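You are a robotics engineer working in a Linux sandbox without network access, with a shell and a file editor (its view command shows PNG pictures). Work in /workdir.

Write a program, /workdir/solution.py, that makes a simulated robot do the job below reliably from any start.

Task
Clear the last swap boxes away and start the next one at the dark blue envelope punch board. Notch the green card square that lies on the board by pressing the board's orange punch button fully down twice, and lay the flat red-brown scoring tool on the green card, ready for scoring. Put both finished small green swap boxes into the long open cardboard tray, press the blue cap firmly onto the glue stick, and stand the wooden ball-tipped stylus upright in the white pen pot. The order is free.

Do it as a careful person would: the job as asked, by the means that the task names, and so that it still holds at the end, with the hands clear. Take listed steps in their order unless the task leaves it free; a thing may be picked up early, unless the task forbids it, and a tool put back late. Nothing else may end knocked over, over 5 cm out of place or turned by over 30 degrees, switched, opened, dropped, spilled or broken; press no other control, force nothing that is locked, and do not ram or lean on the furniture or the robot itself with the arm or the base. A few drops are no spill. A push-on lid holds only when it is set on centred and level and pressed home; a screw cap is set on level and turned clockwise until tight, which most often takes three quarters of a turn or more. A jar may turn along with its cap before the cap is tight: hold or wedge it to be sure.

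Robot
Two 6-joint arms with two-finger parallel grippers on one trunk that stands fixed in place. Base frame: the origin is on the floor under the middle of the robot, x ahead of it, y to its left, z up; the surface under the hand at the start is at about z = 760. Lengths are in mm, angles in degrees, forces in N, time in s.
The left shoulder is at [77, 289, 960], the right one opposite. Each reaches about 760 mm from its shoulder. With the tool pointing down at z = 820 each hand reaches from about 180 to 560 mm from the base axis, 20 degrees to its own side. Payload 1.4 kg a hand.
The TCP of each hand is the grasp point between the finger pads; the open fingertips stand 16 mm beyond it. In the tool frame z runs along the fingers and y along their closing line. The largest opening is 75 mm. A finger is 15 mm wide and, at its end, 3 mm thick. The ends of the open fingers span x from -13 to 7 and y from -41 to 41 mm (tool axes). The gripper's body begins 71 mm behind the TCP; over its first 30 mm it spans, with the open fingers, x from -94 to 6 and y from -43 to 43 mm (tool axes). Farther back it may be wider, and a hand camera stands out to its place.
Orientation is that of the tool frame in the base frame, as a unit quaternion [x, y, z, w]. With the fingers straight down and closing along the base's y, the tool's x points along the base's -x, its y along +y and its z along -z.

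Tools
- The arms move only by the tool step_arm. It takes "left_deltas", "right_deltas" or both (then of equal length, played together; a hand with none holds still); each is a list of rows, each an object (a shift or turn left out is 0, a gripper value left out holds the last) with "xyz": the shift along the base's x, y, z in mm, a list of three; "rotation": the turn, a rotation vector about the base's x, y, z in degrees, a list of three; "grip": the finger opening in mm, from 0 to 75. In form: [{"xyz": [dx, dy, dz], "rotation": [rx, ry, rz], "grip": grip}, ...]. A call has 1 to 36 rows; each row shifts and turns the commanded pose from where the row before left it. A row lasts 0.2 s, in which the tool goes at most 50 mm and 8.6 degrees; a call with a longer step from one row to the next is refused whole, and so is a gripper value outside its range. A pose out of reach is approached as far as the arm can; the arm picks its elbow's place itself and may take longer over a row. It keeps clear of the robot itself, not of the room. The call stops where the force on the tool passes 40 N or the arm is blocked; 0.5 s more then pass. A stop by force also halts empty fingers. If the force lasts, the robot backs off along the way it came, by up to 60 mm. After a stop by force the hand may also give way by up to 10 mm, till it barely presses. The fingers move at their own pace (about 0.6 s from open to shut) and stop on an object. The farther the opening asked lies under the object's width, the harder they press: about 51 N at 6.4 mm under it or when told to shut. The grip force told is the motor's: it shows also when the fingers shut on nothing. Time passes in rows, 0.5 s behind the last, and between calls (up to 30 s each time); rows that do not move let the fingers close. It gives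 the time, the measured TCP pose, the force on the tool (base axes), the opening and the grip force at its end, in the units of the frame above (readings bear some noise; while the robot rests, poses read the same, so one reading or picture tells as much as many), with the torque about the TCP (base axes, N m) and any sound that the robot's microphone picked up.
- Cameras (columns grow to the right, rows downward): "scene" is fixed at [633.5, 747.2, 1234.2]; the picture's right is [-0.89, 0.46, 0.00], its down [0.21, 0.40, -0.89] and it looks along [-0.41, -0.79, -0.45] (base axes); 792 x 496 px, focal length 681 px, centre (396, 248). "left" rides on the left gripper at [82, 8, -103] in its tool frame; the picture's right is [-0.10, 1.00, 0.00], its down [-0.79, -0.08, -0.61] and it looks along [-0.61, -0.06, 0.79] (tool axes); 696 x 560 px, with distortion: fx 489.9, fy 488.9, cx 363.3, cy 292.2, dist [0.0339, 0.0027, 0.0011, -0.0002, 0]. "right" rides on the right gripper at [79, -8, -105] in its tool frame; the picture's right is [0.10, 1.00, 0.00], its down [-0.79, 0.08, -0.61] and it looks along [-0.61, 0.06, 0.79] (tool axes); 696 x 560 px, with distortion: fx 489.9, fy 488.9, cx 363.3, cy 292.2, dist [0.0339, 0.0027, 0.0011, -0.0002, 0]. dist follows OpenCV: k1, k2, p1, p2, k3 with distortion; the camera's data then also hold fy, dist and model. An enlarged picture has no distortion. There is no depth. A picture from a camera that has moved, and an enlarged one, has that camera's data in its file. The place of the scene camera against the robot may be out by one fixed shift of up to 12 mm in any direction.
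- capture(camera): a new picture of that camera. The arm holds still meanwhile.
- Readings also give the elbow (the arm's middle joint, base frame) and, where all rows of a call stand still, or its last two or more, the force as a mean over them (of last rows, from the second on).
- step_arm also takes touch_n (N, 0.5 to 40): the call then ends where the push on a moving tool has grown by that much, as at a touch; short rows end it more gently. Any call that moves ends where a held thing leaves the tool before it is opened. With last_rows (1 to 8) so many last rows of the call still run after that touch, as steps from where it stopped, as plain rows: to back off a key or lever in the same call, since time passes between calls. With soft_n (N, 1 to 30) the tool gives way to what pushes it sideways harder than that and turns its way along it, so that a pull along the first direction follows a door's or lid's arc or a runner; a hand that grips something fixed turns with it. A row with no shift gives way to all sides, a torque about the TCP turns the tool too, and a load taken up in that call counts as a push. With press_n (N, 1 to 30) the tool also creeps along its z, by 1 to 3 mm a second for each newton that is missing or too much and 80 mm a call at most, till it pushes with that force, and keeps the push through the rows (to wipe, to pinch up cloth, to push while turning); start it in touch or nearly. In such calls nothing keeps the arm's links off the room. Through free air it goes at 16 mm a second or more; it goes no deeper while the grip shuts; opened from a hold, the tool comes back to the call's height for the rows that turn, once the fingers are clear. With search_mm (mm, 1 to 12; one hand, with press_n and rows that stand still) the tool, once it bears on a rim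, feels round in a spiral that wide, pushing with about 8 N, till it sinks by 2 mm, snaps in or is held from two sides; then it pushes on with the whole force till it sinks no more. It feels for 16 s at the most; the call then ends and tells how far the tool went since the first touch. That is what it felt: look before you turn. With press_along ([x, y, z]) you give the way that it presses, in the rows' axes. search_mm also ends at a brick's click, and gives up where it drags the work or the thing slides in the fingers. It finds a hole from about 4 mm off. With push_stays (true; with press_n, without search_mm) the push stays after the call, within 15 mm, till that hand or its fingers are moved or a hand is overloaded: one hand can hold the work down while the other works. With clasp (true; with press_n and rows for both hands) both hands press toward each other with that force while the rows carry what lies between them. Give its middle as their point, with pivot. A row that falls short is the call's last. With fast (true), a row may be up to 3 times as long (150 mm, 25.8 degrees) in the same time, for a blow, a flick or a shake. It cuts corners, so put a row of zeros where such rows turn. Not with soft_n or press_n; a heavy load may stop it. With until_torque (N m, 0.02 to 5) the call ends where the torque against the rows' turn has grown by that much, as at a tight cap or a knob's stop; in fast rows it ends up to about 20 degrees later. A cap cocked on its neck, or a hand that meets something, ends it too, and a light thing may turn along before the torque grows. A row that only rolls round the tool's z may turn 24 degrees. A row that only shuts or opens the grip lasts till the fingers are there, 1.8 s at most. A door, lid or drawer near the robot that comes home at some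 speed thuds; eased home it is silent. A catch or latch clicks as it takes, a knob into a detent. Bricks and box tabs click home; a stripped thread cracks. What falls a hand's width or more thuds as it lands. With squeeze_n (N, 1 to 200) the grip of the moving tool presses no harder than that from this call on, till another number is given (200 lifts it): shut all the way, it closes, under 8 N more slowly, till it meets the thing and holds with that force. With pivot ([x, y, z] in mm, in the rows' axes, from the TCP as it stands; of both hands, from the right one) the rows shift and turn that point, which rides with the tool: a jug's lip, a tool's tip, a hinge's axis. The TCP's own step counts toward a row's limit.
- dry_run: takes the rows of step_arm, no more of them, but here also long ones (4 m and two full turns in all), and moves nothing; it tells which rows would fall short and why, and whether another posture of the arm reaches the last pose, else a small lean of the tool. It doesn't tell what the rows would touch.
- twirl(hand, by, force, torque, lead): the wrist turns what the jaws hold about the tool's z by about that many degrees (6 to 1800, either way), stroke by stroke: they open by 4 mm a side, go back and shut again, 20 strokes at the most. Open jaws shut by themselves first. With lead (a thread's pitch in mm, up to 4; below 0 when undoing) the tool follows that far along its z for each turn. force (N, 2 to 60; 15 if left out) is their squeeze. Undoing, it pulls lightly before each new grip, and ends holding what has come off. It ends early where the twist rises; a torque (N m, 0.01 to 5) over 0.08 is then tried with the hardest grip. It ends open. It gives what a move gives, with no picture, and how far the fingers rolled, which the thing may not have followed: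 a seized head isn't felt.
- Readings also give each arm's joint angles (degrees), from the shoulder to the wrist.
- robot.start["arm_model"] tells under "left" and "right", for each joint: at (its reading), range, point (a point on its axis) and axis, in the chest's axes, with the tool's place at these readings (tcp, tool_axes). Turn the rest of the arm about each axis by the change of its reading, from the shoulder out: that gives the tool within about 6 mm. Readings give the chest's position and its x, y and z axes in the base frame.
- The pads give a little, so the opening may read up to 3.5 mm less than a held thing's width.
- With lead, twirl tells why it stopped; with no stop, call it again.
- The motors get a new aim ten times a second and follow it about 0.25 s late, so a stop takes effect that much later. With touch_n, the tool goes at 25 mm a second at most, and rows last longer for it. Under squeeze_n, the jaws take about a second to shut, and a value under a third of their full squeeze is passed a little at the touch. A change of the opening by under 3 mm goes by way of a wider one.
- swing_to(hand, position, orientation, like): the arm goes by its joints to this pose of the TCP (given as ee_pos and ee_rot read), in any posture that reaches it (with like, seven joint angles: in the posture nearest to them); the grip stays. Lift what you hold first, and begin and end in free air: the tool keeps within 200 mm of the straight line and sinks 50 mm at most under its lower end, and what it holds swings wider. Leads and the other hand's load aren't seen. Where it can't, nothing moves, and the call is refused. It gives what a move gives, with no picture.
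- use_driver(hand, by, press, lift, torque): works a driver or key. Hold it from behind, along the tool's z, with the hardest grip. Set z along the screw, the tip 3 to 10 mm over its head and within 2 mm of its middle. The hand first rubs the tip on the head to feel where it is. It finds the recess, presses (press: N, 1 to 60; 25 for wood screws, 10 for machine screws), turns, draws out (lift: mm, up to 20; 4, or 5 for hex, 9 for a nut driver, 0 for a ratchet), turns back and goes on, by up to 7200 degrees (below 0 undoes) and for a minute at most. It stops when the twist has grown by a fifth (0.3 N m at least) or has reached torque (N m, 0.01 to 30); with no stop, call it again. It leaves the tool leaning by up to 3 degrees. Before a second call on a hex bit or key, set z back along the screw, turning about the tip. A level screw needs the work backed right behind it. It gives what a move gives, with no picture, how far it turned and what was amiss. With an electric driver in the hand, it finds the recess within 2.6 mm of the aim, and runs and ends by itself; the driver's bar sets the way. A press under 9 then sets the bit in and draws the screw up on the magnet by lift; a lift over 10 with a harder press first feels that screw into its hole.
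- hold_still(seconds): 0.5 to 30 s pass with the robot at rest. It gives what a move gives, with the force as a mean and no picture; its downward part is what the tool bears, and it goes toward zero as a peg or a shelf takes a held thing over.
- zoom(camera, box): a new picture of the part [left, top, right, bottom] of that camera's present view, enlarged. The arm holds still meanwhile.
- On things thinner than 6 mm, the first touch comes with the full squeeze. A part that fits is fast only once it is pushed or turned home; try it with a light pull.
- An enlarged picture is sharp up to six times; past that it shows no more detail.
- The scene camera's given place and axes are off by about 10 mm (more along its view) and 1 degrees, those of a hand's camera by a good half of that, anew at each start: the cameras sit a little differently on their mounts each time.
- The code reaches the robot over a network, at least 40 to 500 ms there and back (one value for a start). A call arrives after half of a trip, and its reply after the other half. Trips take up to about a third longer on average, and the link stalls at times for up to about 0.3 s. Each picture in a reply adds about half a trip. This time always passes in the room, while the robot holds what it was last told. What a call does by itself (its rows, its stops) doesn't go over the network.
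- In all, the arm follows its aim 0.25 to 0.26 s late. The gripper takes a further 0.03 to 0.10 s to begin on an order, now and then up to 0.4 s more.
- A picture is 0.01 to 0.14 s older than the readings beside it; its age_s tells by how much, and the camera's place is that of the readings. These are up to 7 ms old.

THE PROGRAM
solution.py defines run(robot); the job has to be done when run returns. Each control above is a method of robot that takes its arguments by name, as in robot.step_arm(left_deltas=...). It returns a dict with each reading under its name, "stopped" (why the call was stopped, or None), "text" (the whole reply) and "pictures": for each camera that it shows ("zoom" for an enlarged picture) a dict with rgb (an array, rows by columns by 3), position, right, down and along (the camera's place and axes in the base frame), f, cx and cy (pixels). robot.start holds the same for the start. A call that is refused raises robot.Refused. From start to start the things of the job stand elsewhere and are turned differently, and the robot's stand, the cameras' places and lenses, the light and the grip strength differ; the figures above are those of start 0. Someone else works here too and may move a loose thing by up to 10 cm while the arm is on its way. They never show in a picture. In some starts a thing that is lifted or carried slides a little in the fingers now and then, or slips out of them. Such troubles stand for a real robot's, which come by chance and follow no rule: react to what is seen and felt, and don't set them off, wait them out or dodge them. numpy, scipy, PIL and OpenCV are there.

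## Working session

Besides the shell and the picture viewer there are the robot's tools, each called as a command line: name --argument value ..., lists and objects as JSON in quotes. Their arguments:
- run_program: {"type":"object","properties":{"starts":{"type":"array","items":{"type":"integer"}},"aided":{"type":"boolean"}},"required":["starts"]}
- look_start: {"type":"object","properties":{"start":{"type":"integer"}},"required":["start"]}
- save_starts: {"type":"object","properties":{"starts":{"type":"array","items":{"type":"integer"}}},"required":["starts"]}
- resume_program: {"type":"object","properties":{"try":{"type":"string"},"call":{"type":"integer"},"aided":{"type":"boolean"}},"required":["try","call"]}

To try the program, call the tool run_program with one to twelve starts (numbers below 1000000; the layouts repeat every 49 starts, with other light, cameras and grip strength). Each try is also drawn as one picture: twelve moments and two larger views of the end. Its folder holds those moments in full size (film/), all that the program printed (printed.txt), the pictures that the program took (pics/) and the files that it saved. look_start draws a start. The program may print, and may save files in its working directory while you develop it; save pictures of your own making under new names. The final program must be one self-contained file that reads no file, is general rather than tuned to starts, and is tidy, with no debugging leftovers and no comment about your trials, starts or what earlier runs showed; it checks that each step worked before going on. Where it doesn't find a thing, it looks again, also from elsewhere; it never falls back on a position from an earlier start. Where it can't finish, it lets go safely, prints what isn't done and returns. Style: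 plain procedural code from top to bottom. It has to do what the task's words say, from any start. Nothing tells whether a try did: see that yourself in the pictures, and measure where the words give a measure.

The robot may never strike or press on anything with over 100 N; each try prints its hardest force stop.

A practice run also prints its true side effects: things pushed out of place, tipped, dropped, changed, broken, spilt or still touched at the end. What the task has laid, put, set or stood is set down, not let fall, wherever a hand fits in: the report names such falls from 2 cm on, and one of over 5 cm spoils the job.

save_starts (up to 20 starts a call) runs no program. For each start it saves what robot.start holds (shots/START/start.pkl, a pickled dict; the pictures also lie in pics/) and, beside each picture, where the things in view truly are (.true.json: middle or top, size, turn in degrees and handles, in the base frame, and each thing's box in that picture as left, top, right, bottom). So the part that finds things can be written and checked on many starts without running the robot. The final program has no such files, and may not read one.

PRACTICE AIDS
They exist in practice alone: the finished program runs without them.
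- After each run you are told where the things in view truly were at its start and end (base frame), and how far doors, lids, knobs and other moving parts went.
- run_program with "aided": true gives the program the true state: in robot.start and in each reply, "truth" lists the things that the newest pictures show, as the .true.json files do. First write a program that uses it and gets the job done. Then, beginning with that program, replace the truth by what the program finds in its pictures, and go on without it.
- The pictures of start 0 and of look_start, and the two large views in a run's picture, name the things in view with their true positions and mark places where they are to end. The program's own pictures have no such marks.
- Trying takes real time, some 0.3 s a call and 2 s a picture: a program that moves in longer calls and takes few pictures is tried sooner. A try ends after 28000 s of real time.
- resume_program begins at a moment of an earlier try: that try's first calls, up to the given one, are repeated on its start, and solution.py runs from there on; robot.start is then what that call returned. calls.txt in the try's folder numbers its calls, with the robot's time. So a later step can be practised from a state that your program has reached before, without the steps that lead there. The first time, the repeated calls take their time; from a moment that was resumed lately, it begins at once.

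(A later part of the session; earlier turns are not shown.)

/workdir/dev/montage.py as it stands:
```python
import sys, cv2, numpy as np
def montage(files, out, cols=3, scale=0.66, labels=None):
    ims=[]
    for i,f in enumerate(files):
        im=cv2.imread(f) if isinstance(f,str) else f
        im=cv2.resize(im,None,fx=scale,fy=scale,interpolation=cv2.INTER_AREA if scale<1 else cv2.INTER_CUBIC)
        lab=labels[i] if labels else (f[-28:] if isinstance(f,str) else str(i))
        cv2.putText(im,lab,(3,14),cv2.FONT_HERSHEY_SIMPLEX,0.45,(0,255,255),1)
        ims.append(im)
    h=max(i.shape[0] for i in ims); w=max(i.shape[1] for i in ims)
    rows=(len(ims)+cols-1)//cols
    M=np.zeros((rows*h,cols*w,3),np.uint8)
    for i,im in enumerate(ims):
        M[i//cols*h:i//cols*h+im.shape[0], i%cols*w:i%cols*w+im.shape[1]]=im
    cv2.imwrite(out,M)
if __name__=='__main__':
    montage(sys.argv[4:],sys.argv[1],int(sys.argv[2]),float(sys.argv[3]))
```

View /workdir/view/m1.png

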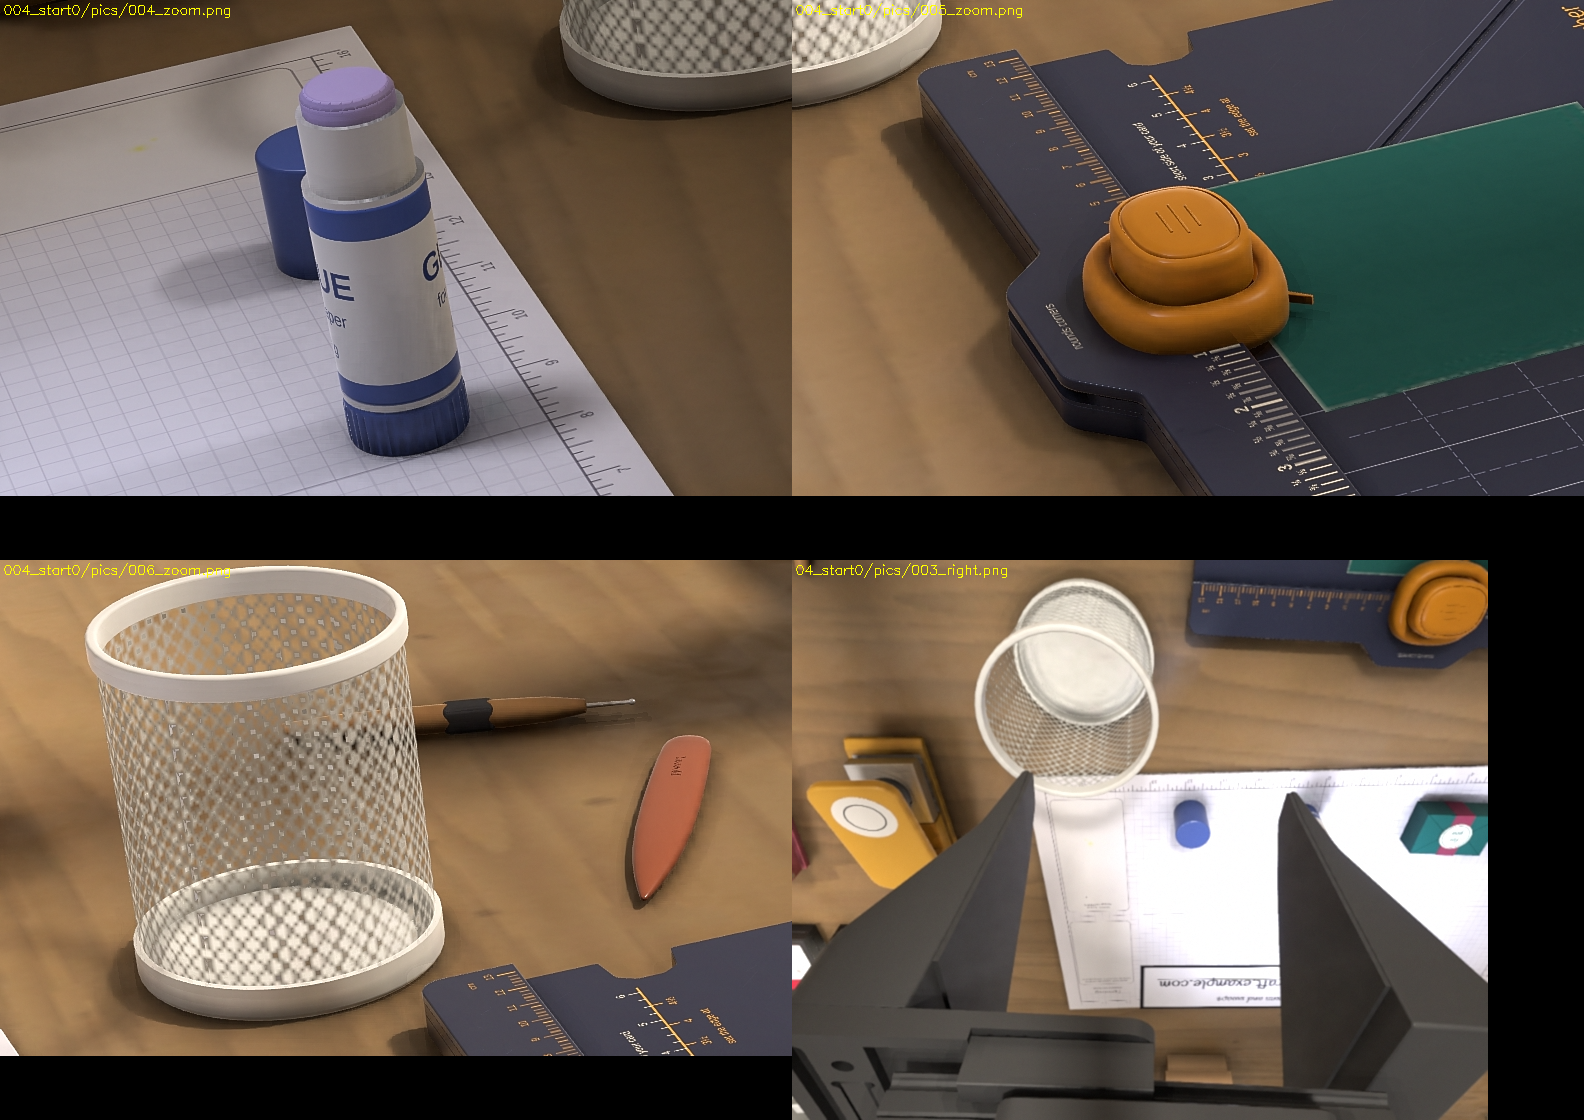

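```bash
cd /workdir; cat > dev/pnp.py <<'E'
import json,pickle,numpy as np
from scipy.spatial.transform import Rotation as R
from scipy.optimize import least_squares
np.set_printoptions(precision=2,suppress=True,linewidth=200)
def proj(P,C,Rc,p):
    q=(P-C)@Rc
    x=q[:,0]/q[:,2]; y=q[:,1]/q[:,2]
    if p.get('dist') is not None:
        k1,k2,p1,p2,k3=p['dist']; r2=x*x+y*y; g=1+k1*r2+k2*r2*r2
        x,y=x*g+2*p1*x*y+p2*(r2+2*x*x), y*g+p1*(r2+2*y*y)+2*p2*x*y
    return np.c_[p['f']*x+p['cx'],p.get('fy',p['f'])*y+p['cy']]
def shape(t):
    n=t['name']
    if n=='card square' and 'corners' in t: return np.array(t['corners'])
    if 'size' not in t or 'centre' not in t: return None
    c=np.array(t['centre']); s=np.array(t['size'])/2; z0,z1=t['foot_top_z']
    Rz=R.from_euler('z',t['yaw'],degrees=True).as_matrix()
    a=np.linspace(0,2*np.pi,48)
    if n in('swap box','cardboard tray','grid paper pad','craft mat'):
        P=np.array([[i*s[0],j*s[1],z-c[2]] for i in(-1,1) for j in(-1,1) for z in(z0,z1)])
    elif n=='pen pot': P=np.vstack([np.c_[40*np.cos(a),40*np.sin(a),0*a+z-c[2]] for z in(z0,z1)])
    elif n=='glue stick cap': P=np.vstack([np.c_[12.5*np.cos(a),12.5*np.sin(a),0*a+z-c[2]] for z in(z0,z1)])
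    elif n=='glue stick': P=np.vstack([np.c_[r*np.cos(a),r*np.sin(a),0*a+z-c[2]] for z,r in((z0,12),(z1-18,12),(z1,9))])
    elif n=='ball stylus': P=np.array([[i*54,0,0] for i in(-1,1)]); return None
    else: return None
    return P@Rz.T+c
def pnp(p,things,size=(696,560)):
    R0=np.c_[p['right'],p['down'],p['along']]; R0=R.from_matrix(R0).as_matrix(); C0=np.array(p['position'])
    obs=[(shape(t),np.array(t['box'],float)) for t in things if 'box' in t and shape(t) is not None]
    def res(x):
        Rc=R.from_rotvec(x[3:],degrees=True).as_matrix()@R0; out=[]
        for P,b in obs:
            u=proj(P,C0+x[:3],Rc,p); m=np.r_[u.min(0),u.max(0)]
            if b[0]<=0 or b[1]<=0 or b[2]>=size[0]-1 or b[3]>=size[1]-1:
                ok=np.array([b[0]>0,b[1]>0,b[2]<size[0]-1,b[3]<size[1]-1])
                if not (np.abs(u-[348,280])<[500,430]).all(): ok[:]=False
                out+=list(np.where(ok,m-b,0))
            else: out+=list(m-b)
        return np.r_[out,x[:3]/30,x[3:]/10]
    s=least_squares(res,np.zeros(6),loss='soft_l1',f_scale=1.)
    cov=np.linalg.inv(s.jac.T@s.jac)
    return s.x,np.sqrt(np.diag(cov)),s.fun[:-6]
if __name__=='__main__':
  for s in range(0,20):
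    st=pickle.load(open(f'/workdir/shots/{s}/start.pkl','rb'))
    for h in ['left','right']:
        p=st['pictures'][h]; th=json.load(open(f'/workdir/shots/{s}/pics/000_{h}.true.json'))['things']
        x,sd,f=pnp(p,th)
        Rd=R.from_rotvec(x[3:],degrees=True); tcp=np.array(st[h+'_ee_pos'])
        dt=p['position']+x[:3]+Rd.apply(tcp-p['position'])-tcp
        print(s,h[0],'dC',x[:3].round(1),'rot',x[3:].round(1),'dTCP',dt.round(1),'sd',sd[[0,3,4]].round(1),'n',(f!=0).sum(),'med',np.median(np.abs(f[f!=0])).round(1) if (f!=0).any() else 0)
E
python3 dev/pnp.py
```

```text
0 l dC [ 6.1 -0.1 -5.9] rot [ 1.5 -1.8  1.1] dTCP [ 9.4  4.1 -3.3] sd [3.4 0.6 0.6] n 15 med 0.2
0 r dC [ 2.9 -4.5  4.8] rot [ 2.   0.1 -2.1] dTCP [ 3.  -3.9  4.9] sd [3.7 0.3 0.7] n 14 med 0.7
1 l dC [-4.4  4.5 -3.4] rot [-0.2 -1.5 -2.6] dTCP [-2.   0.4 -1.3] sd [3.7 0.2 0.7] n 18 med 0.5
1 r dC [ 3.7  1.  -1.3] rot [-0.4  0.1 -0.2] dTCP [ 3.6  0.1 -1.4] sd [2.1 0.2 0.4] n 22 med 0.3
2 l dC [-17.   -4.6   0.8] rot [-3.4 -3.4 -1.1] dTCP [-11.2 -12.2   6.4] sd [3.3 0.3 0.6] n 18 med 0.3
2 r dC [  1.5 -12.9   2.4] rot [-1.5  0.8  7.9] dTCP [-1.4 -4.8  1. ] sd [2.8 0.3 0.5] n 21 med 0.7
3 l dC [-16.9  -5.    3.8] rot [ 0.7 -2.8  1.2] dTCP [-11.8  -2.    7.7] sd [2.8 0.2 0.6] n 28 med 0.6
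3 r dC [-11.   -4.2   3.5] rot [-0.2 -1.6  0.4] dTCP [-8.1 -4.   5.7] sd [2.5 0.3 0.4] n 24 med 0.9
4 l dC [-1.   1.5 -3.5] rot [-0.9  0.2  1.6] dTCP [-1.2  2.  -3.6] sd [2.9 0.4 0.5] n 16 med 0.5
4 r dC [ 6.2 -5.6 -1.3] rot [-0.7  2.2 -2. ] dTCP [ 2.3 -9.6 -4.5] sd [2.  0.2 0.4] n 18 med 0.8
5 l dC [2.3 2.5 0.2] rot [-1.9  1.   1.6] dTCP [ 0.7  1.3 -0.8] sd [2.8 0.4 0.5] n 22 med 1.0
5 r dC [10.   0.4 12.5] rot [-5.7  0.1  2. ] dTCP [ 9.7 -7.3 11.9] sd [2.7 0.8 0.8] n 15 med 0.4
6 l dC [ -3.8 -10.7   7.9] rot [0.3 1.6 0.9] dTCP [-6.7 -8.9  5.7] sd [6.6 1.  1. ] n 11 med 1.2
6 r dC [-0.4  4.  -1.7] rot [-1.1 -0.5  0.7] dTCP [ 0.4  3.1 -1.1] sd [2.7 0.3 0.5] n 18 med 0.6
7 l dC [-3.2 -3.2 -1.9] rot [1.3 0.9 1.4] dTCP [-4.7  1.1 -3.2] sd [1.8 0.2 0.3] n 26 med 0.7
7 r dC [ -4.1 -10.2   9.6] rot [-3.2  3.4  0.3] dTCP [-10.5 -15.7   4.7] sd [2.3 0.3 0.4] n 24 med 0.8
8 l dC [-13.3 -23.7  -4.9] rot [ 0.  -6.1  6.2] dTCP [ -2.3 -14.6   4. ] sd [2.8 0.3 0.6] n 15 med 0.2
8 r dC [ 6.6 -5.5  2.8] rot [-0.5  0.8  0.6] dTCP [ 5.1 -5.7  1.7] sd [1.9 0.2 0.3] n 18 med 0.7
9 l dC [18.3 10.2 -0.5] rot [-0.2  3.2 -1.1] dTCP [12.1  8.2 -4.7] sd [5.  0.4 0.8] n 19 med 0.4
9 r dC [ 7.7 -0.3 -6. ] rot [ 1.2  0.3 -0.8] dTCP [ 7.3  0.9 -6.2] sd [3.7 0.3 0.6] n 22 med 0.5
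10 l dC [  2.9  10.3 -14.3] rot [ 1.3 -0.3 -2.3] dTCP [  3.2   9.5 -14. ] sd [2.6 0.3 0.6] n 23 med 1.0
10 r dC [-0.1 -9.7  1.8] rot [ 1.7  0.6 -0.4] dTCP [-1.1 -7.3  1.2] sd [1.7 0.2 0.2] n 24 med 0.7
11 l dC [-2.4  0.4 -0.5] rot [ 2.3 -1.6 -1.9] dTCP [0.3 1.9 1.5] sd [3.8 0.3 0.7] n 22 med 0.5
11 r dC [ 1.5 -4.6 -7.6] rot [-2.5  1.7 -1.3] dTCP [ -1.6 -11.  -10.2] sd [2.4 0.3 0.4] n 16 med 0.3
12 l dC [-12.    0.8  16.9] rot [-2.   0.3  3.6] dTCP [-12.1   2.1  16.8] sd [3.8 0.3 0.7] n 19 med 0.6
12 r dC [-0.3 -1.1  2.8] rot [-2.3  0.9  0.8] dTCP [-2.1 -4.2  1.2] sd [2.5 0.3 0.4] n 18 med 0.4
13 l dC [ 0.1 -2.9 -1.4] rot [2.5 0.6 2.4] dTCP [-0.9  5.  -2.3] sd [3.5 0.2 0.7] n 17 med 0.4
13 r dC [ 2.1 -9.7  2.4] rot [-0.1  3.2  1.4] dTCP [-4.  -7.9 -1.8] sd [1.8 0.3 0.3] n 22 med 0.7
14 l dC [ 1.5 -2.2  3.6] rot [ 3.7 -1.3 -2.2] dTCP [3.5 1.3 5. ] sd [2.5 0.4 0.4] n 15 med 0.6
14 r dC [ 9.2 -5.6 -5.5] rot [ 1.1  2.5 -0.6] dTCP [ 4.6 -4.4 -8.7] sd [1.8 0.5 0.3] n 19 med 0.7
15 l dC [-11.3  -6.7  -8.7] rot [-0.  -2.1  3.1] dTCP [-7.1 -2.3 -5.6] sd [3.6 0.2 0.7] n 23 med 0.7
15 r dC [ 4.5  7.8 -5.6] rot [ 2.  -0.7 -1.2] dTCP [ 5.8  9.7 -4.4] sd [1.5 0.2 0.2] n 23 med 0.4
16 l dC [ 3.4 -4.2 -3.5] rot [-0.3 -1.  -1.2] dTCP [ 5.  -6.5 -2.1] sd [3.1 0.7 0.6] n 12 med 0.3
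16 r dC [ 1.4  1.  -8. ] rot [-1.7 -0.4 -1. ] dTCP [ 2.2 -3.4 -7.7] sd [3.4 0.5 0.6] n 11 med 0.7
17 l dC [ 0.1  0.  -0.4] rot [ 0.9  1.2 -1.6] dTCP [-2.3 -0.5 -2.1] sd [9.7 0.5 1.5] n 20 med 2.0
17 r dC [  0.9   2.5 -12.1] rot [-1.4 -0.9 -0.7] dTCP [  2.6  -1.  -11. ] sd [2.8 0.3 0.5] n 22 med 0.5
18 l dC [-41.1   3.8   2.8] rot [-2.  -7.1  2.3] dTCP [-28.3   3.7  13.5] sd [9.7 0.7 1.5] n 22 med 3.1
18 r dC [-6.1  1.  -4.9] rot [ 4.6  0.4 -3.1] dTCP [-6.3  5.2 -4.6] sd [1.3 0.2 0.3] n 20 med 0.6
19 l dC [-6.  -3.9 -7.6] rot [1.6 0.5 1.3] dTCP [-6.7  0.7 -8.5] sd [1.7 0.2 0.2] n 23 med 0.7
19 r dC [ 0.2 -2.3 -3.3] rot [-0.3 -0.7 -2.6] dTCP [ 1.7 -6.6 -2.4] sd [1.7 0.2 0.3] n 21 med 0.5
```

```bash
cd /workdir; cat > dev/lib.py <<'E'
import numpy as np, pickle, os
from scipy.spatial.transform import Rotation as R
np.set_printoptions(precision=2,suppress=True,linewidth=200)
DOWN=np.diag([-1.,1,-1])
def tool_rot(yaw,tilt=0,roll=0):
    return R.from_euler('ZYX',[yaw,-tilt,roll],degrees=True).as_matrix()@DOWN
class Log:
    def __init__(s,robot):
        s.r=robot; s.start=robot.start; s.last=robot.start; s.log=[('start',{},robot.start)]; s.Refused=robot.Refused
    def __getattr__(s,n):
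        def f(**k):
            r=getattr(s.r,n)(**k); s.log.append((n,k,r))
            if 'time' in r: s.last=r
            else: r['readings']={a:b for a,b in s.last.items() if a not in('pictures','truth','arm_model')}
            return r
        return f
    def save(s): pickle.dump(s.log,open('log.pkl','wb'))
def pose(r,h): return np.array(r[h+'_ee_pos']),R.from_quat(r[h+'_ee_rot']).as_matrix()
def rows(dp,rv,step=30,turn=6,grip=None):
    n=int(max(1,np.ceil(np.linalg.norm(dp)/step),np.ceil(np.linalg.norm(rv)/turn)))
    out=[{'xyz':list(map(float,np.array(dp)/n)),'rotation':list(map(float,np.array(rv)/n))} for i in range(n)]
    if grip is not None: out[0]['grip']=grip
    return out
def move(rb,h,p,Rt=None,grip=None,step=30,hold=1,**k):
    p0,R0=pose(rb.last,h)
    rv=np.zeros(3) if Rt is None else R.from_matrix(Rt@R0.T).as_rotvec(degrees=True)
    return rb.step_arm(**{h+'_deltas':rows(np.array(p)-p0,rv,step,grip=grip)+[{}]*hold},**k)
J=[0,1,3,4,5,6]
def fk(m,q,chest=np.array([0,0,960.]),full=False):
    T=np.eye(3); t=np.zeros(3); pts=[]; ax=[]
    for j in J:
        a=np.array(m['axis'][j]); a=a/np.linalg.norm(a); c=np.array(m['point'][j])
        pts.append(T@c+t+chest); ax.append(T@a)
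        Q=R.from_rotvec(a*(q[j]-m['at'][j]),degrees=True).as_matrix()
        t=t+T@(c-Q@c); T=T@Q
    Rt=T@R.from_matrix(np.array(m['tool_axes']).T).as_matrix()
    p=T@np.array(m['tcp'])+t+chest
    return (p,Rt,np.array(pts),np.array(ax)) if full else (p,Rt)
E
cat > solution.py <<'E'
import sys; sys.path.insert(0,'/workdir/dev')
from lib import *
def run(robot):
    rb=Log(robot)
    move(rb,'left',[280,380,980],tool_rot(0))
    h='right'
    P=[([330,-60,980],0,0,0),([330,-60,900],0,0,0),([330,-20,900],0,0,0),([330,-60,900],0,0,0),([330,-100,900],0,0,0),([330,-60,900],0,0,0),
       ([370,-60,900],0,0,0),([330,-60,900],0,0,0),([290,-60,900],0,0,0),([330,-60,900],0,0,0),
       ([330,-60,900],20,0,0),([330,-60,900],0,0,0),([330,-60,900],-20,0,0),([330,-60,900],0,0,0),
       ([330,-60,900],0,15,0),([330,-60,900],0,0,0),([330,-60,900],0,-15,0),([330,-60,900],0,0,0),
       ([330,-60,900],0,0,15),([330,-60,900],0,0,0),([330,-60,900],0,0,-15),([330,-60,900],0,0,0),
       ([330,-60,900],70,0,0),([300,-150,920],90,0,0),([330,0,850],-45,0,0),([330,0,850],-80,0,0),([400,0,880],0,20,0),([480,0,920],10,25,0),([540,-60,940],20,35,0),
       ([400,-60,940],0,0,0),([260,-200,940],45,0,0),([260,-100,860],30,10,0),([330,-60,900],0,0,0)]
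    for p,y,t,r_ in P:
        r=move(rb,h,p,tool_rot(y,t,r_))
        pp,Rr=pose(r,h)
        f=fk(rb.start['arm_model'][h],r[h+'_joint angles'])
        print(p,y,t,r_,'err',pp-p,R.from_matrix(Rr@tool_rot(y,t,r_).T).as_rotvec(degrees=True),'F',r[h+'_wrist_force'],'fk',f[0]-pp,r['stopped'])
        rb.capture(camera=h)
    rb.save()
E
```

```text
(no output)
```

run_program --starts '[2]' --aided true

```text
start 2: the program ran to its end; ended at 82 s after 67 calls; force stops 0; side effects: none; picture: runs/005_start2/film.png
truly, at the start (base frame, mm): orange punch button middle [399.0, 0.0, 787.0], slid to -0.0 (shut 0.0, open 8.0); swap box middle [549.0, 165.0, 773.0], turned -90.0 degrees; cardboard tray top [301.0, 285.0, 764.0], turned -101.0 degrees; swap box middle [549.0, 75.0, 773.0], turned -90.0 degrees; glue stick middle [549.0, -35.0, 804.0], turned -90.0 degrees; scoring tool middle [300.0, -249.0, 763.0], turned 136.0 degrees; card square middle [335.0, 0.0, 768.0]; ball stylus middle [395.0, -406.0, 764.0], turned -166.0 degrees; pen pot top [440.0, -195.0, 764.0], turned -90.0 degrees; pen pot middle [440.0, -195.0, 809.0], turned -90.0 degrees; envelope punch board middle [341.0, -1.0, 771.0], turned -90.0 degrees; glue stick cap middle [550.0, -120.0, 778.0], turned -90.0 degrees; circle punch lever middle [547.0, -326.0, 802.0], turned to -0.0 degrees (shut 0.0, open 7.0); cardboard tray middle [301.0, 285.0, 774.0], turned -101.0 degrees; circle punch middle [553.0, -325.0, 775.0], turned -86.0 degrees; heart punch lever middle [554.0, -435.0, 803.0], turned to -0.0 degrees (shut 0.0, open 7.0)
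truly, at the end (base frame, mm): orange punch button middle [399.0, 0.0, 787.0], slid to -0.0 (shut 0.0, open 8.0); swap box middle [549.0, 165.0, 773.0], turned -90.0 degrees; cardboard tray top [301.0, 285.0, 764.0], turned -101.0 degrees; swap box middle [549.0, 75.0, 773.0], turned -90.0 degrees; glue stick middle [549.0, -35.0, 804.0], turned -90.0 degrees; scoring tool middle [300.0, -249.0, 763.0], turned 136.0 degrees; card square middle [335.0, 0.0, 768.0]; ball stylus middle [395.0, -406.0, 764.0], turned -166.0 degrees; pen pot top [440.0, -195.0, 764.0], turned -90.0 degrees; envelope punch board middle [341.0, -1.0, 771.0], turned -90.0 degrees; pen pot middle [440.0, -195.0, 809.0], turned -90.0 degrees; cardboard tray middle [301.0, 285.0, 774.0], turned -101.0 degrees; glue stick cap middle [550.0, -120.0, 778.0], turned -90.0 degrees; grid paper pad middle [649.0, -15.0, 762.0], turned -86.0 degrees; circle punch lever middle [547.0, -326.0, 802.0], turned to -0.0 degrees (shut 0.0, open 7.0); card square middle [554.0, 336.0, 763.0]
truly, parts that move: orange punch button slides from 0 (shut) to 8 (open) mm: -0 at the start, -0 to -0 on the way, -0 at the end; circle punch lever turns from 0 (shut) to 7 (open) degrees: -0 at the start, -0 to -0 on the way, -0 at the end; heart punch lever turns from 0 (shut) to 7 (open) degrees: -0 at the start, -0 to -0 on the way, -0 at the end
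00] 20 0 0 err [-0.3 -3.3  0.8] [ 0.17 -0.32 -0.42] F [-3.6, -3.1, -0.6] fk [0.09 0.15 0.47] None
[330, -60, 900] 0 0 0 err [-0.2  0.2 -1.5] [-0.34  0.69  1.15] F [0.3, 0.1, 0.0] fk [-0.34 -0.12 -0.27] None
[330, -60, 900] -20 0 0 err [-2.1  0.9 -2.9] [-0.3   0.29 -0.15] F [3.4, 3.1, 0.1] fk [ 0.11 -0.19  0.22] None
[330, -60, 900] 0 0 0 err [ 3.7 -1.1  4. ] [ 0.69 -0.8  -0.92] F [2.3, 0.8, 0.9] fk [ 0.06 -0.02 -0.09] None
[330, -60, 900] 0 15 0 err [-2.8  0.4 -2.9] [-0.53  1.11  0.51] F [3.1, 2.3, 0.6] fk [ 0.3  -0.21 -0.03] None
[330, -60, 900] 0 0 0 err [1.3 0.9 4.1] [ 0.34 -1.38 -0.34] F [-1.9, -0.8, 0.5] fk [0.06 0.03 0.2 ] None
[330, -60, 900] 0 -15 0 err [-1.1 -0.3  0.6] [0.04 0.06 0.34] F [-4.6, -3.7, 0.2] fk [ 0.2   0.09 -0.42] None
[330, -60, 900] 0 0 0 err [ 0.9 -1.5 -3.5] [0.   1.26 0.  ] F [3.1, 1.0, -0.3] fk [-0.07 -0.04 -0.15] None
[330, -60, 900] 0 0 15 err [-1.4  0.6 -0.6] [-0.86  0.07 -0.57] F [4.1, 2.6, 0.8] fk [ 0.24  0.34 -0.14] None
[330, -60, 900] 0 0 0 err [ 0.4 -0.3  4.3] [ 1.26 -0.92  0.46] F [-3.9, -4.2, -1.1] fk [-0.49 -0.03 -0.16] None
[330, -60, 900] 0 0 -15 err [0.1 0.  0.1] [ 0.07 -0.03 -0.23] F [-4.2, -3.7, -1.8] fk [-0.35 -0.01 -0.07] None
[330, -60, 900] 0 0 0 err [ 0.6  1.8 -3.8] [-1.15  0.57  0.34] F [2.5, 2.9, 0.0] fk [0.18 0.34 0.09] None
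[330, -60, 900] 70 0 0 err [ 0.  -2.1 -2.3] [-0.24  0.95 -0.78] F [3.0, 2.0, 0.1] fk [ 0.02 -0.18 -0.14] None
[300, -150, 920] 90 0 0 err [0.2 3.  2. ] [0.41 0.24 0.65] F [2.3, 3.2, 0.0] fk [ 0.07  0.07 -0.13] None
[330, 0, 850] -45 0 0 err [-1.3 -2.1  4.1] [-0.36  0.03  0.08] F [-3.1, -2.3, 0.3] fk [ 0.16 -0.15  0.1 ] None
[330, 0, 850] -80 0 0 err [ 2.5 -1.9 -5.3] [-0.8   0.82  4.54] F [2.9, 3.0, -0.7] fk [0.26 0.47 0.49] None
[400, 0, 880] 0 20 0 err [-2.4 -0.8  6.3] [0.79 0.77 0.14] F [-2.1, -2.7, -0.3] fk [-0.03 -0.39 -0.44] None
[480, 0, 920] 10 25 0 err [2.2 1.1 3.7] [ 0.21 -0.96  0.02] F [-8.2, -6.4, -2.8] fk [0.06 0.25 0.52] None
[540, -60, 940] 20 35 0 err [  1.3  -1.9 -12.3] [-0.74  1.46 -0.09] F [5.9, 2.6, 1.1] fk [0.14 0.1  0.74] None
[400, -60, 940] 0 0 0 err [1.2 1.2 7.2] [ 0.23 -1.6   0.23] F [1.1, -0.4, -0.5] fk [-0.26  0.49  0.03] None
[260, -200, 940] 45 0 0 err [-3.1  3.8 -0.5] [-0.71  0.82 -0.08] F [-1.7, -0.2, 0.4] fk [ 0.06 -0.06  0.26] None
[260, -100, 860] 30 10 0 err [-0.1 -0.3  2.5] [ 0.36 -0.24 -0.07] F [1.6, 0.5, 1.9] fk [ 0.01 -0.04 -0.23] None
[330, -60, 900] 0 0 0 err [-0.1 -2.4 -3.3] [-0.34 -0.57  0.57] F [-4.6, -1.4, 0.1] fk [-0.11  0.11 -0.21] None
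```

```bash
cd /workdir; python3 dev/montage.py view/m1.png 6 0.45 $(ls runs/005_start2/pics/*_right.png | sed -n '2,3p;12p;14p;16p;18p;20p;22p;24,33p'); python3 - <<'E'
import pickle
L=pickle.load(open('runs/005_start2/log.pkl','rb'))
print([ (t['name'],t.get('box')) for t in L[3][2]['truth']])
E
```

```text
[('orange punch button', None), ('swap box', None), ('cardboard tray', None), ('swap box', None), ('glue stick', None), ('scoring tool', None), ('card square', None), ('ball stylus', None), ('pen pot', None), ('envelope punch board', None), ('cardboard tray', None), ('pen pot', None), ('glue stick cap', None), ('card square', None), ('circle punch lever', None), ('grid paper pad', None)]
```

View /workdir/view/m1.png

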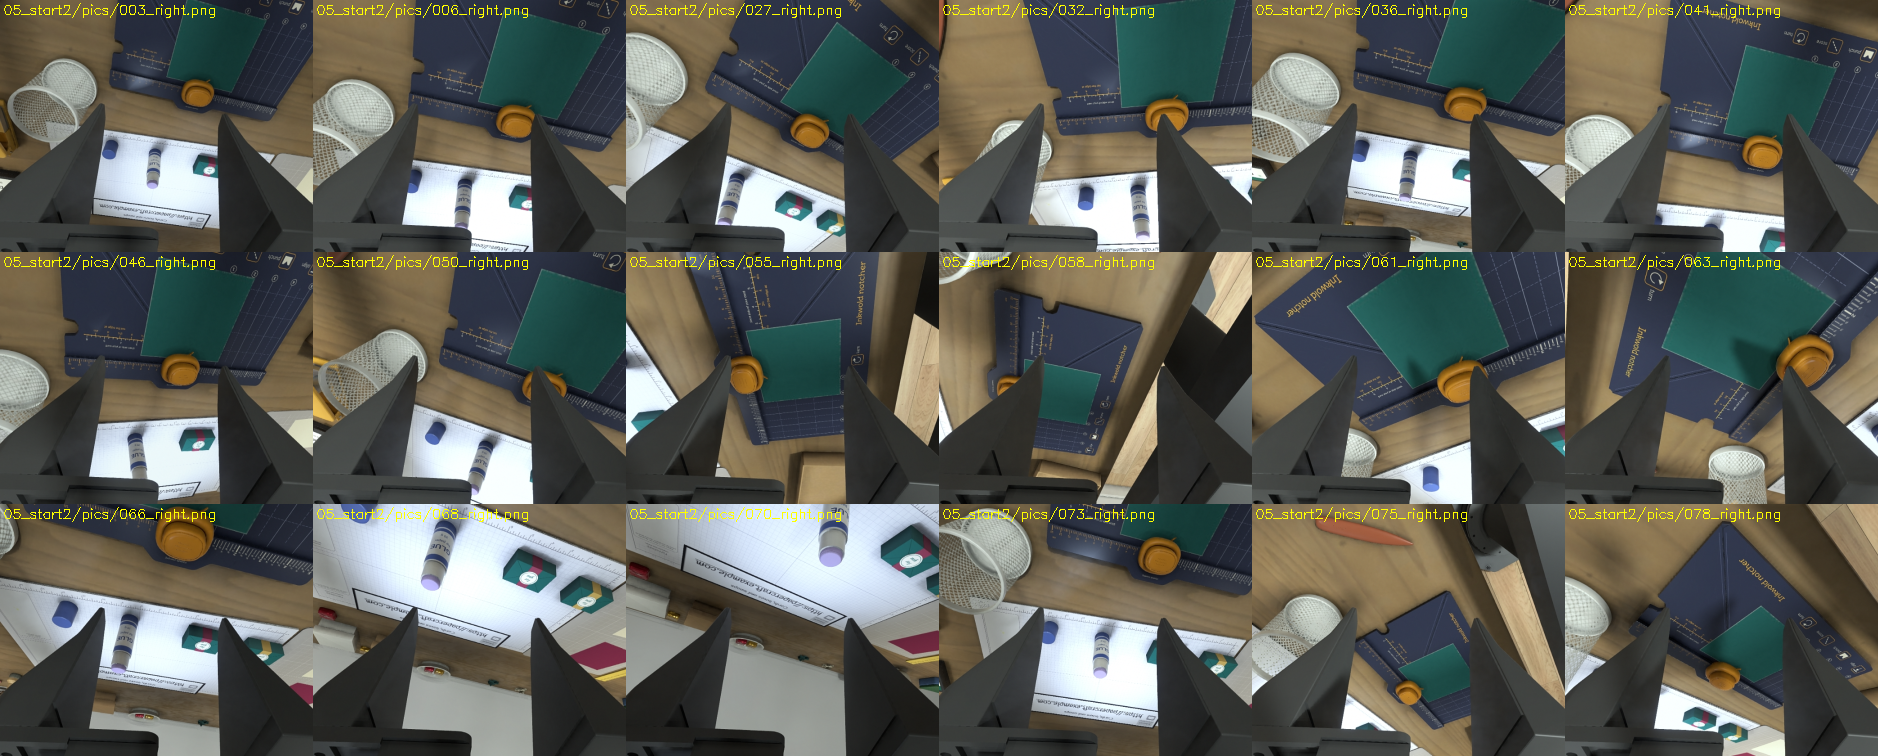

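```bash
cd /workdir; cat > dev/ba.py <<'E'
import sys; sys.path.insert(0,'/workdir/dev')
from lib import *
import cv2, itertools
from scipy.sparse.csgraph import connected_components
import scipy.sparse as sp
def K_of(p): return np.array([[p['f'],0,p['cx']],[0,p.get('fy',p['f']),p['cy']],[0,0,1.]])
def norm_pts(uv,p):
    d=p.get('dist'); return cv2.undistortPoints(np.asarray(uv,float).reshape(-1,1,2),K_of(p),None if d is None else np.array(d,float)).reshape(-1,2)
def cam(p): return np.array(p['position'],float),R.from_matrix(np.c_[p['right'],p['down'],p['along']]).as_matrix()
def hand_mask(h,shape=(560,696)):
    m=np.full(shape,255,np.uint8)
    for poly in ([(195,190),(275,190),(255,420),(410,440),(410,500),(696,500),(696,560),(0,560),(0,380)],[(455,210),(535,210),(696,370),(696,560),(455,560)]):
        P=np.array(poly)
        if h=='left': P[:,0]=726-P[:,0]
        cv2.fillPoly(m,[P],0)
    m[480:]=0
    if h=='left': m[380:,:40]=0
    return m
sift=cv2.SIFT_create(nfeatures=2500,contrastThreshold=0.015)
def feats(p,h):
    g=cv2.cvtColor(p['rgb'],cv2.COLOR_RGB2GRAY)
    k,d=sift.detectAndCompute(g,hand_mask(h) if h!='scene' else None)
    d=np.sqrt(d/(d.sum(1,keepdims=True)+1e-6))
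    return norm_pts([a.pt for a in k],p),d.astype(np.float32)
def tracks(F):
    off=np.cumsum([0]+[len(f[0]) for f in F]); E=[]
    bf=cv2.BFMatcher()
    for i,j in itertools.combinations(range(len(F)),2):
        m=bf.knnMatch(F[i][1],F[j][1],k=2); m=np.array([(a.queryIdx,a.trainIdx) for a,b in m if a.distance<0.75*b.distance])
        if len(m)<15: continue
        Em,inl=cv2.findEssentialMat(F[i][0][m[:,0]],F[j][0][m[:,1]],np.eye(3),cv2.RANSAC,0.999,1.0/490)
        if inl is None or inl.sum()<12: continue
        m=m[inl.ravel()>0]; E+=list(zip(m[:,0]+off[i],m[:,1]+off[j]))
    E=np.array(E); n=off[-1]
    _,lab=connected_components(sp.coo_matrix((np.ones(len(E)),(E[:,0],E[:,1])),shape=(n,n)),directed=False)
    ci=np.repeat(np.arange(len(F)),np.diff(off)); xy=np.vstack([f[0] for f in F])
    cnt=np.bincount(lab); keep=cnt[lab]>=3
    return ci[keep],np.unique(lab[keep],return_inverse=True)[1],xy[keep]
def skew(v):
    S=np.zeros(v.shape[:-1]+(3,3)); S[...,0,1]=-v[...,2];S[...,0,2]=v[...,1];S[...,1,0]=v[...,2];S[...,1,2]=-v[...,0];S[...,2,0]=-v[...,1];S[...,2,1]=v[...,0]; return S
def solve(C0,R0,ci,pi,xy,iters=40):
    C=C0.copy(); Rc=R0.copy(); n=len(C); m=pi.max()+1
    d=np.einsum('nij,nj->ni',Rc[ci],np.c_[xy,np.ones(len(xy))]); d/=np.linalg.norm(d,axis=1)[:,None]
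    t=np.clip((765-C[ci,2])/np.minimum(d[:,2],-0.1),50,1500); Pi=C[ci]+d*t[:,None]
    X=np.array([np.median(Pi[pi==k],0) for k in range(m)]); X0=X.copy()
    for it in range(iters):
        sc=max(0.5,20*0.8**it)
        v=X[pi]-C[ci]; q=np.einsum('nji,nj->ni',Rc[ci],v); z=np.maximum(q[:,2],20)
        r=(q[:,:2]/z[:,None]-xy)*490
        w=1/(1+(r**2).sum(1)/sc**2)/0.3**2
        Jq=np.zeros((len(q),2,3)); Jq[:,0,0]=Jq[:,1,1]=490/z; Jq[:,:,2]=-490*q[:,:2]/z[:,None]**2
        JX=Jq@Rc[ci].transpose(0,2,1); Jc=np.concatenate([-JX,JX@skew(v)],2)
        U=np.zeros((n,6,6)); np.add.at(U,ci,w[:,None,None]*Jc.transpose(0,2,1)@Jc)
        V=np.zeros((m,3,3)); np.add.at(V,pi,w[:,None,None]*JX.transpose(0,2,1)@JX); V+=np.eye(3)/100**2*(1 if it>10 else 30)
        W=np.zeros((n,m,6,3)); np.add.at(W,(ci,pi),w[:,None,None]*Jc.transpose(0,2,1)@JX)
        gc=np.zeros((n,6)); np.add.at(gc,ci,w[:,None]*np.einsum('nij,ni->nj',Jc,r))
        gx=np.zeros((m,3)); np.add.at(gx,pi,w[:,None]*np.einsum('nij,ni->nj',JX,r))
        pw=np.r_[[1/10**2]*3,[1/0.06**2]*3]
        gc+=pw*np.c_[C-C0,R.from_matrix(Rc@R0.transpose(0,2,1)).as_rotvec()]
        Vi=np.linalg.inv(V); Wm=W.transpose(0,2,1,3).reshape(n*6,m,3); WV=np.einsum('amj,mjk->amk',Wm,Vi).reshape(n*6,-1)
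        S=-WV@Wm.reshape(n*6,-1).T
        for i in range(n): S[6*i:6*i+6,6*i:6*i+6]+=U[i]+np.diag(pw)
        dc=-np.linalg.solve(S,gc.ravel()-WV@gx.ravel())
        dx=-np.einsum('mjk,mk->mj',Vi,gx+np.einsum('amj,a->mj',Wm,dc))
        dc=dc.reshape(n,6); C+=dc[:,:3]; Rc=R.from_rotvec(dc[:,3:]).as_matrix()@Rc; X+=dx
    e=np.linalg.norm(r,axis=1)
    return C,Rc,X,e
if __name__=='__main__':
    L=pickle.load(open(sys.argv[1]+'/log.pkl','rb')); h=sys.argv[2]
    pics=[(r['pictures'][h],r.get('readings',r)) for n,k,r in L if h in r['pictures']]
    F=[feats(p,h) for p,_ in pics]; ci,pi,xy=tracks(F)
    C0=np.array([cam(p)[0] for p,_ in pics]); R0=np.array([cam(p)[1] for p,_ in pics])
    C,Rc,X,e=solve(C0,R0,ci,pi,xy)
    print('obs',len(e),'med',np.median(e),'inl',np.bincount(ci[e<1],minlength=len(C)))
    pickle.dump((C0,R0,C,Rc,X,ci,pi,xy,e),open(sys.argv[1]+f'/ba_{h}.pkl','wb'))
E
time python3 dev/ba.py runs/005_start2 right
```

```text
obs 12643 med 0.6325263107542641 inl [ 46 182 458 126 342 106 402 161 436 177 381 161 458  90 358 125 451 146 436 165 393  89 307  66  23  74  58  52  15   6  67  17  46 341]
real	0m43.559s
user	0m55.778s
sys	0m2.337s
```

```bash
cd /workdir; cat > dev/ba_an.py <<'E'
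import sys; sys.path.insert(0,'/workdir/dev')
from ba import *
run,h=sys.argv[1:3]
C0,R0,C,Rc,X,ci,pi,xy,e=pickle.load(open(run+f'/ba_{h}.pkl','rb'))
L=pickle.load(open(run+'/log.pkl','rb'))
pics=[(r['pictures'][h],r.get('readings',r)) for n,k,r in L if h in r['pictures']]
good=np.bincount(pi[e<1],minlength=len(X))>=4
P=X[good]; P=P[(P[:,0]>230)&(P[:,0]<390)&(abs(P[:,1])<130)]
from scipy.optimize import least_squares
s=least_squares(lambda a:a[0]+a[1]*(P[:,0]-335)+a[2]*P[:,1]-P[:,2],[768,0,0],loss='cauchy',f_scale=.5); print('plane',s.x[0],np.degrees(s.x[1:]),np.median(abs(s.fun)),len(P))
for i,(p,r) in enumerate(pics):
    dR=Rc[i]@R0[i].T; tcp=np.array(r[h+'_ee_pos']); 
    print(i,tcp.round(0),'dTCP',(C[i]+dR@(tcp-C0[i])-tcp).round(1),'rot',R.from_matrix(dR).as_rotvec(degrees=True).round(1),np.array(r[h+'_joint angles'])[J].round(0),'med %.2f'%np.median(e[ci==i]))
E
python3 dev/ba_an.py runs/005_start2 right
```

```text
plane 773.7750403757276 [0.42 2.06] 0.3463447260614885 217
0 [ 358. -167.  957.] dTCP [-22.1   0.5 -11.3] rot [ 1.2 -2.2  0.6] [21. 21. 85. 74. 90. 22.] med 6.38
1 [329. -60. 981.] dTCP [ 0.3  0.2 -1. ] rot [-0.   0.3  0.5] [38. 27. 70. 82. 90. 37.] med 3.49
2 [331. -59. 905.] dTCP [-0.6  2.4 -0.2] rot [-0.1  0.2  0.6] [37. 29. 86. 65. 90. 37.] med 0.49
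3 [331. -22. 895.] dTCP [6.1 0.3 0.5] rot [-0.1  0.1  0.4] [42. 35. 78. 68. 90. 42.] med 0.73
4 [331. -60. 894.] dTCP [-0.4  2.4 -0.5] rot [0.1 0.5 0.6] [37. 30. 86. 65. 90. 38.] med 0.60
5 [ 331. -101.  902.] dTCP [-6.6  3.8 -1.4] rot [0.1 0.4 0.7] [32. 24. 93. 63. 90. 32.] med 0.64
6 [330. -61. 903.] dTCP [ 0.4  1.2 -0.3] rot [-0.2  0.1  0.4] [37. 28. 88. 64. 90. 37.] med 0.59
7 [367. -58. 900.] dTCP [-0.9 -1.4 -0.1] rot [0.  0.3 0.6] [34. 36. 75. 68. 90. 35.] med 8.74
8 [331. -62. 896.] dTCP [-0.   1.1 -0.5] rot [0.1 0.4 0.5] [37. 30. 85. 66. 90. 37.] med 0.33
9 [290. -58. 901.] dTCP [ 1.   5.9 -1.1] rot [-0.1  0.2  0.5] [41. 23. 95. 62. 90. 41.] med 0.43
10 [331. -56. 902.] dTCP [-0.1  2.7 -0.2] rot [-0.1  0.2  0.6] [38. 28. 86. 64. 90. 38.] med 0.60
11 [330. -63. 901.] dTCP [ 2.1  1.6 -0.2] rot [-0.1  0.1  0.3] [39. 30. 85. 65. 90. 19.] med 6.78
12 [330. -60. 898.] dTCP [-0.3  2.7 -0.4] rot [0.1 0.3 0.7] [38. 30. 86. 65. 90. 36.] med 0.32
13 [328. -59. 897.] dTCP [-2.9  3.5 -0.7] rot [0.  0.4 0.7] [36. 27. 90. 63. 90. 56.] med 0.66
14 [334. -61. 904.] dTCP [-0.2  0.8 -0.8] rot [-0.2  0.2  0.3] [37. 28. 86. 64. 90. 38.] med 0.81
15 [327. -60. 897.] dTCP [ 0.3  0.8 -1.1] rot [-1.9  0.7  0.2] [ 42.  19. 100.  50. 100.  40.] med 10.37
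16 [331. -59. 904.] dTCP [-0.4  2.2 -0.4] rot [-0.3  0.3  0.6] [38. 28. 87. 64. 91. 38.] med 0.41
17 [329. -60. 901.] dTCP [0.5 3.7 0. ] rot [ 2.  -0.1  0.5] [34. 42. 70. 81. 82. 33.] med 0.38
18 [331. -62. 896.] dTCP [-0.2  1.3 -0.5] rot [0.2 0.3 0.5] [37. 30. 86. 65. 89. 37.] med 0.26
19 [329. -59. 899.] dTCP [-1.4  3.3 -3.3] rot [-0.2 -1.3  0.3] [33. 22. 98. 52. 78. 34.] med 0.52
20 [330. -60. 904.] dTCP [ 0.3  1.6 -0.5] rot [-0.2  0.2  0.4] [37. 28. 88. 64. 90. 37.] med 0.63
21 [330. -60. 900.] dTCP [1.8 1.7 1.8] rot [0.3 2.  0.2] [ 42.  39.  72.  79. 101.  43.] med 0.80
22 [331. -58. 896.] dTCP [-0.3  2.3 -0.1] rot [0.  0.4 0.7] [38. 31. 85. 66. 90. 38.] med 0.49
23 [330. -62. 898.] dTCP [ 6.4  3.9 -0.3] rot [-0.2  0.2  0.4] [ 44.  31.  84.  66.  90. -25.] med 0.72
24 [ 300. -147.  922.] dTCP [-5.6 12.7 -2.1] rot [-0.1  0.3  0.6] [ 39.  10. 107.  63.  90. -51.] med 2.07
25 [329.  -2. 854.] dTCP [4.8 2.3 0.5] rot [-0.2  0.3  0.4] [42. 33. 90. 57. 90. 87.] med 0.40
26 [332.  -2. 845.] dTCP [ 3.5  5.1 -0.8] rot [-0.5  0.4  0.5] [ 42.  31.  97.  54.  90. 118.] med 0.36
27 [398.  -1. 886.] dTCP [ 6.6 -8.6 -0.2] rot [-2.7  0.5 -0.2] [ 42.  35.  79.  51. 102.  41.] med 4.39
28 [482.   1. 924.] dTCP [  4.1 -16.5  -1. ] rot [-4.1  0.  -0.2] [ 37.  45.  55.  56. 102.  25.] med 2.20
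29 [541. -62. 928.] dTCP [-20.9 -27.   18.7] rot [-5.8  1.2 -1.4] [27. 40. 66. 41. 94.  6.] med 13.66
30 [401. -59. 947.] dTCP [-1.2 -8.5 -0.8] rot [-0.1  0.4  0.4] [32. 42. 54. 82. 91. 32.] med 1.32
31 [ 257. -196.  940.] dTCP [ 2.7 -7.7 -5.4] rot [5.8 4.1 3.8] [ 31.   0. 114.  67.  90. -14.] med 4.35
32 [ 260. -100.  862.] dTCP [-0.4 11.1 -1.5] rot [-1.4 -0.4  0.2] [ 44.   8. 123.  39.  92.  14.] med 0.66
33 [330. -62. 897.] dTCP [-0.4  2.5 -0.1] rot [-0.1  0.2  0.7] [38. 29. 88. 64. 91. 37.] med 0.66
```

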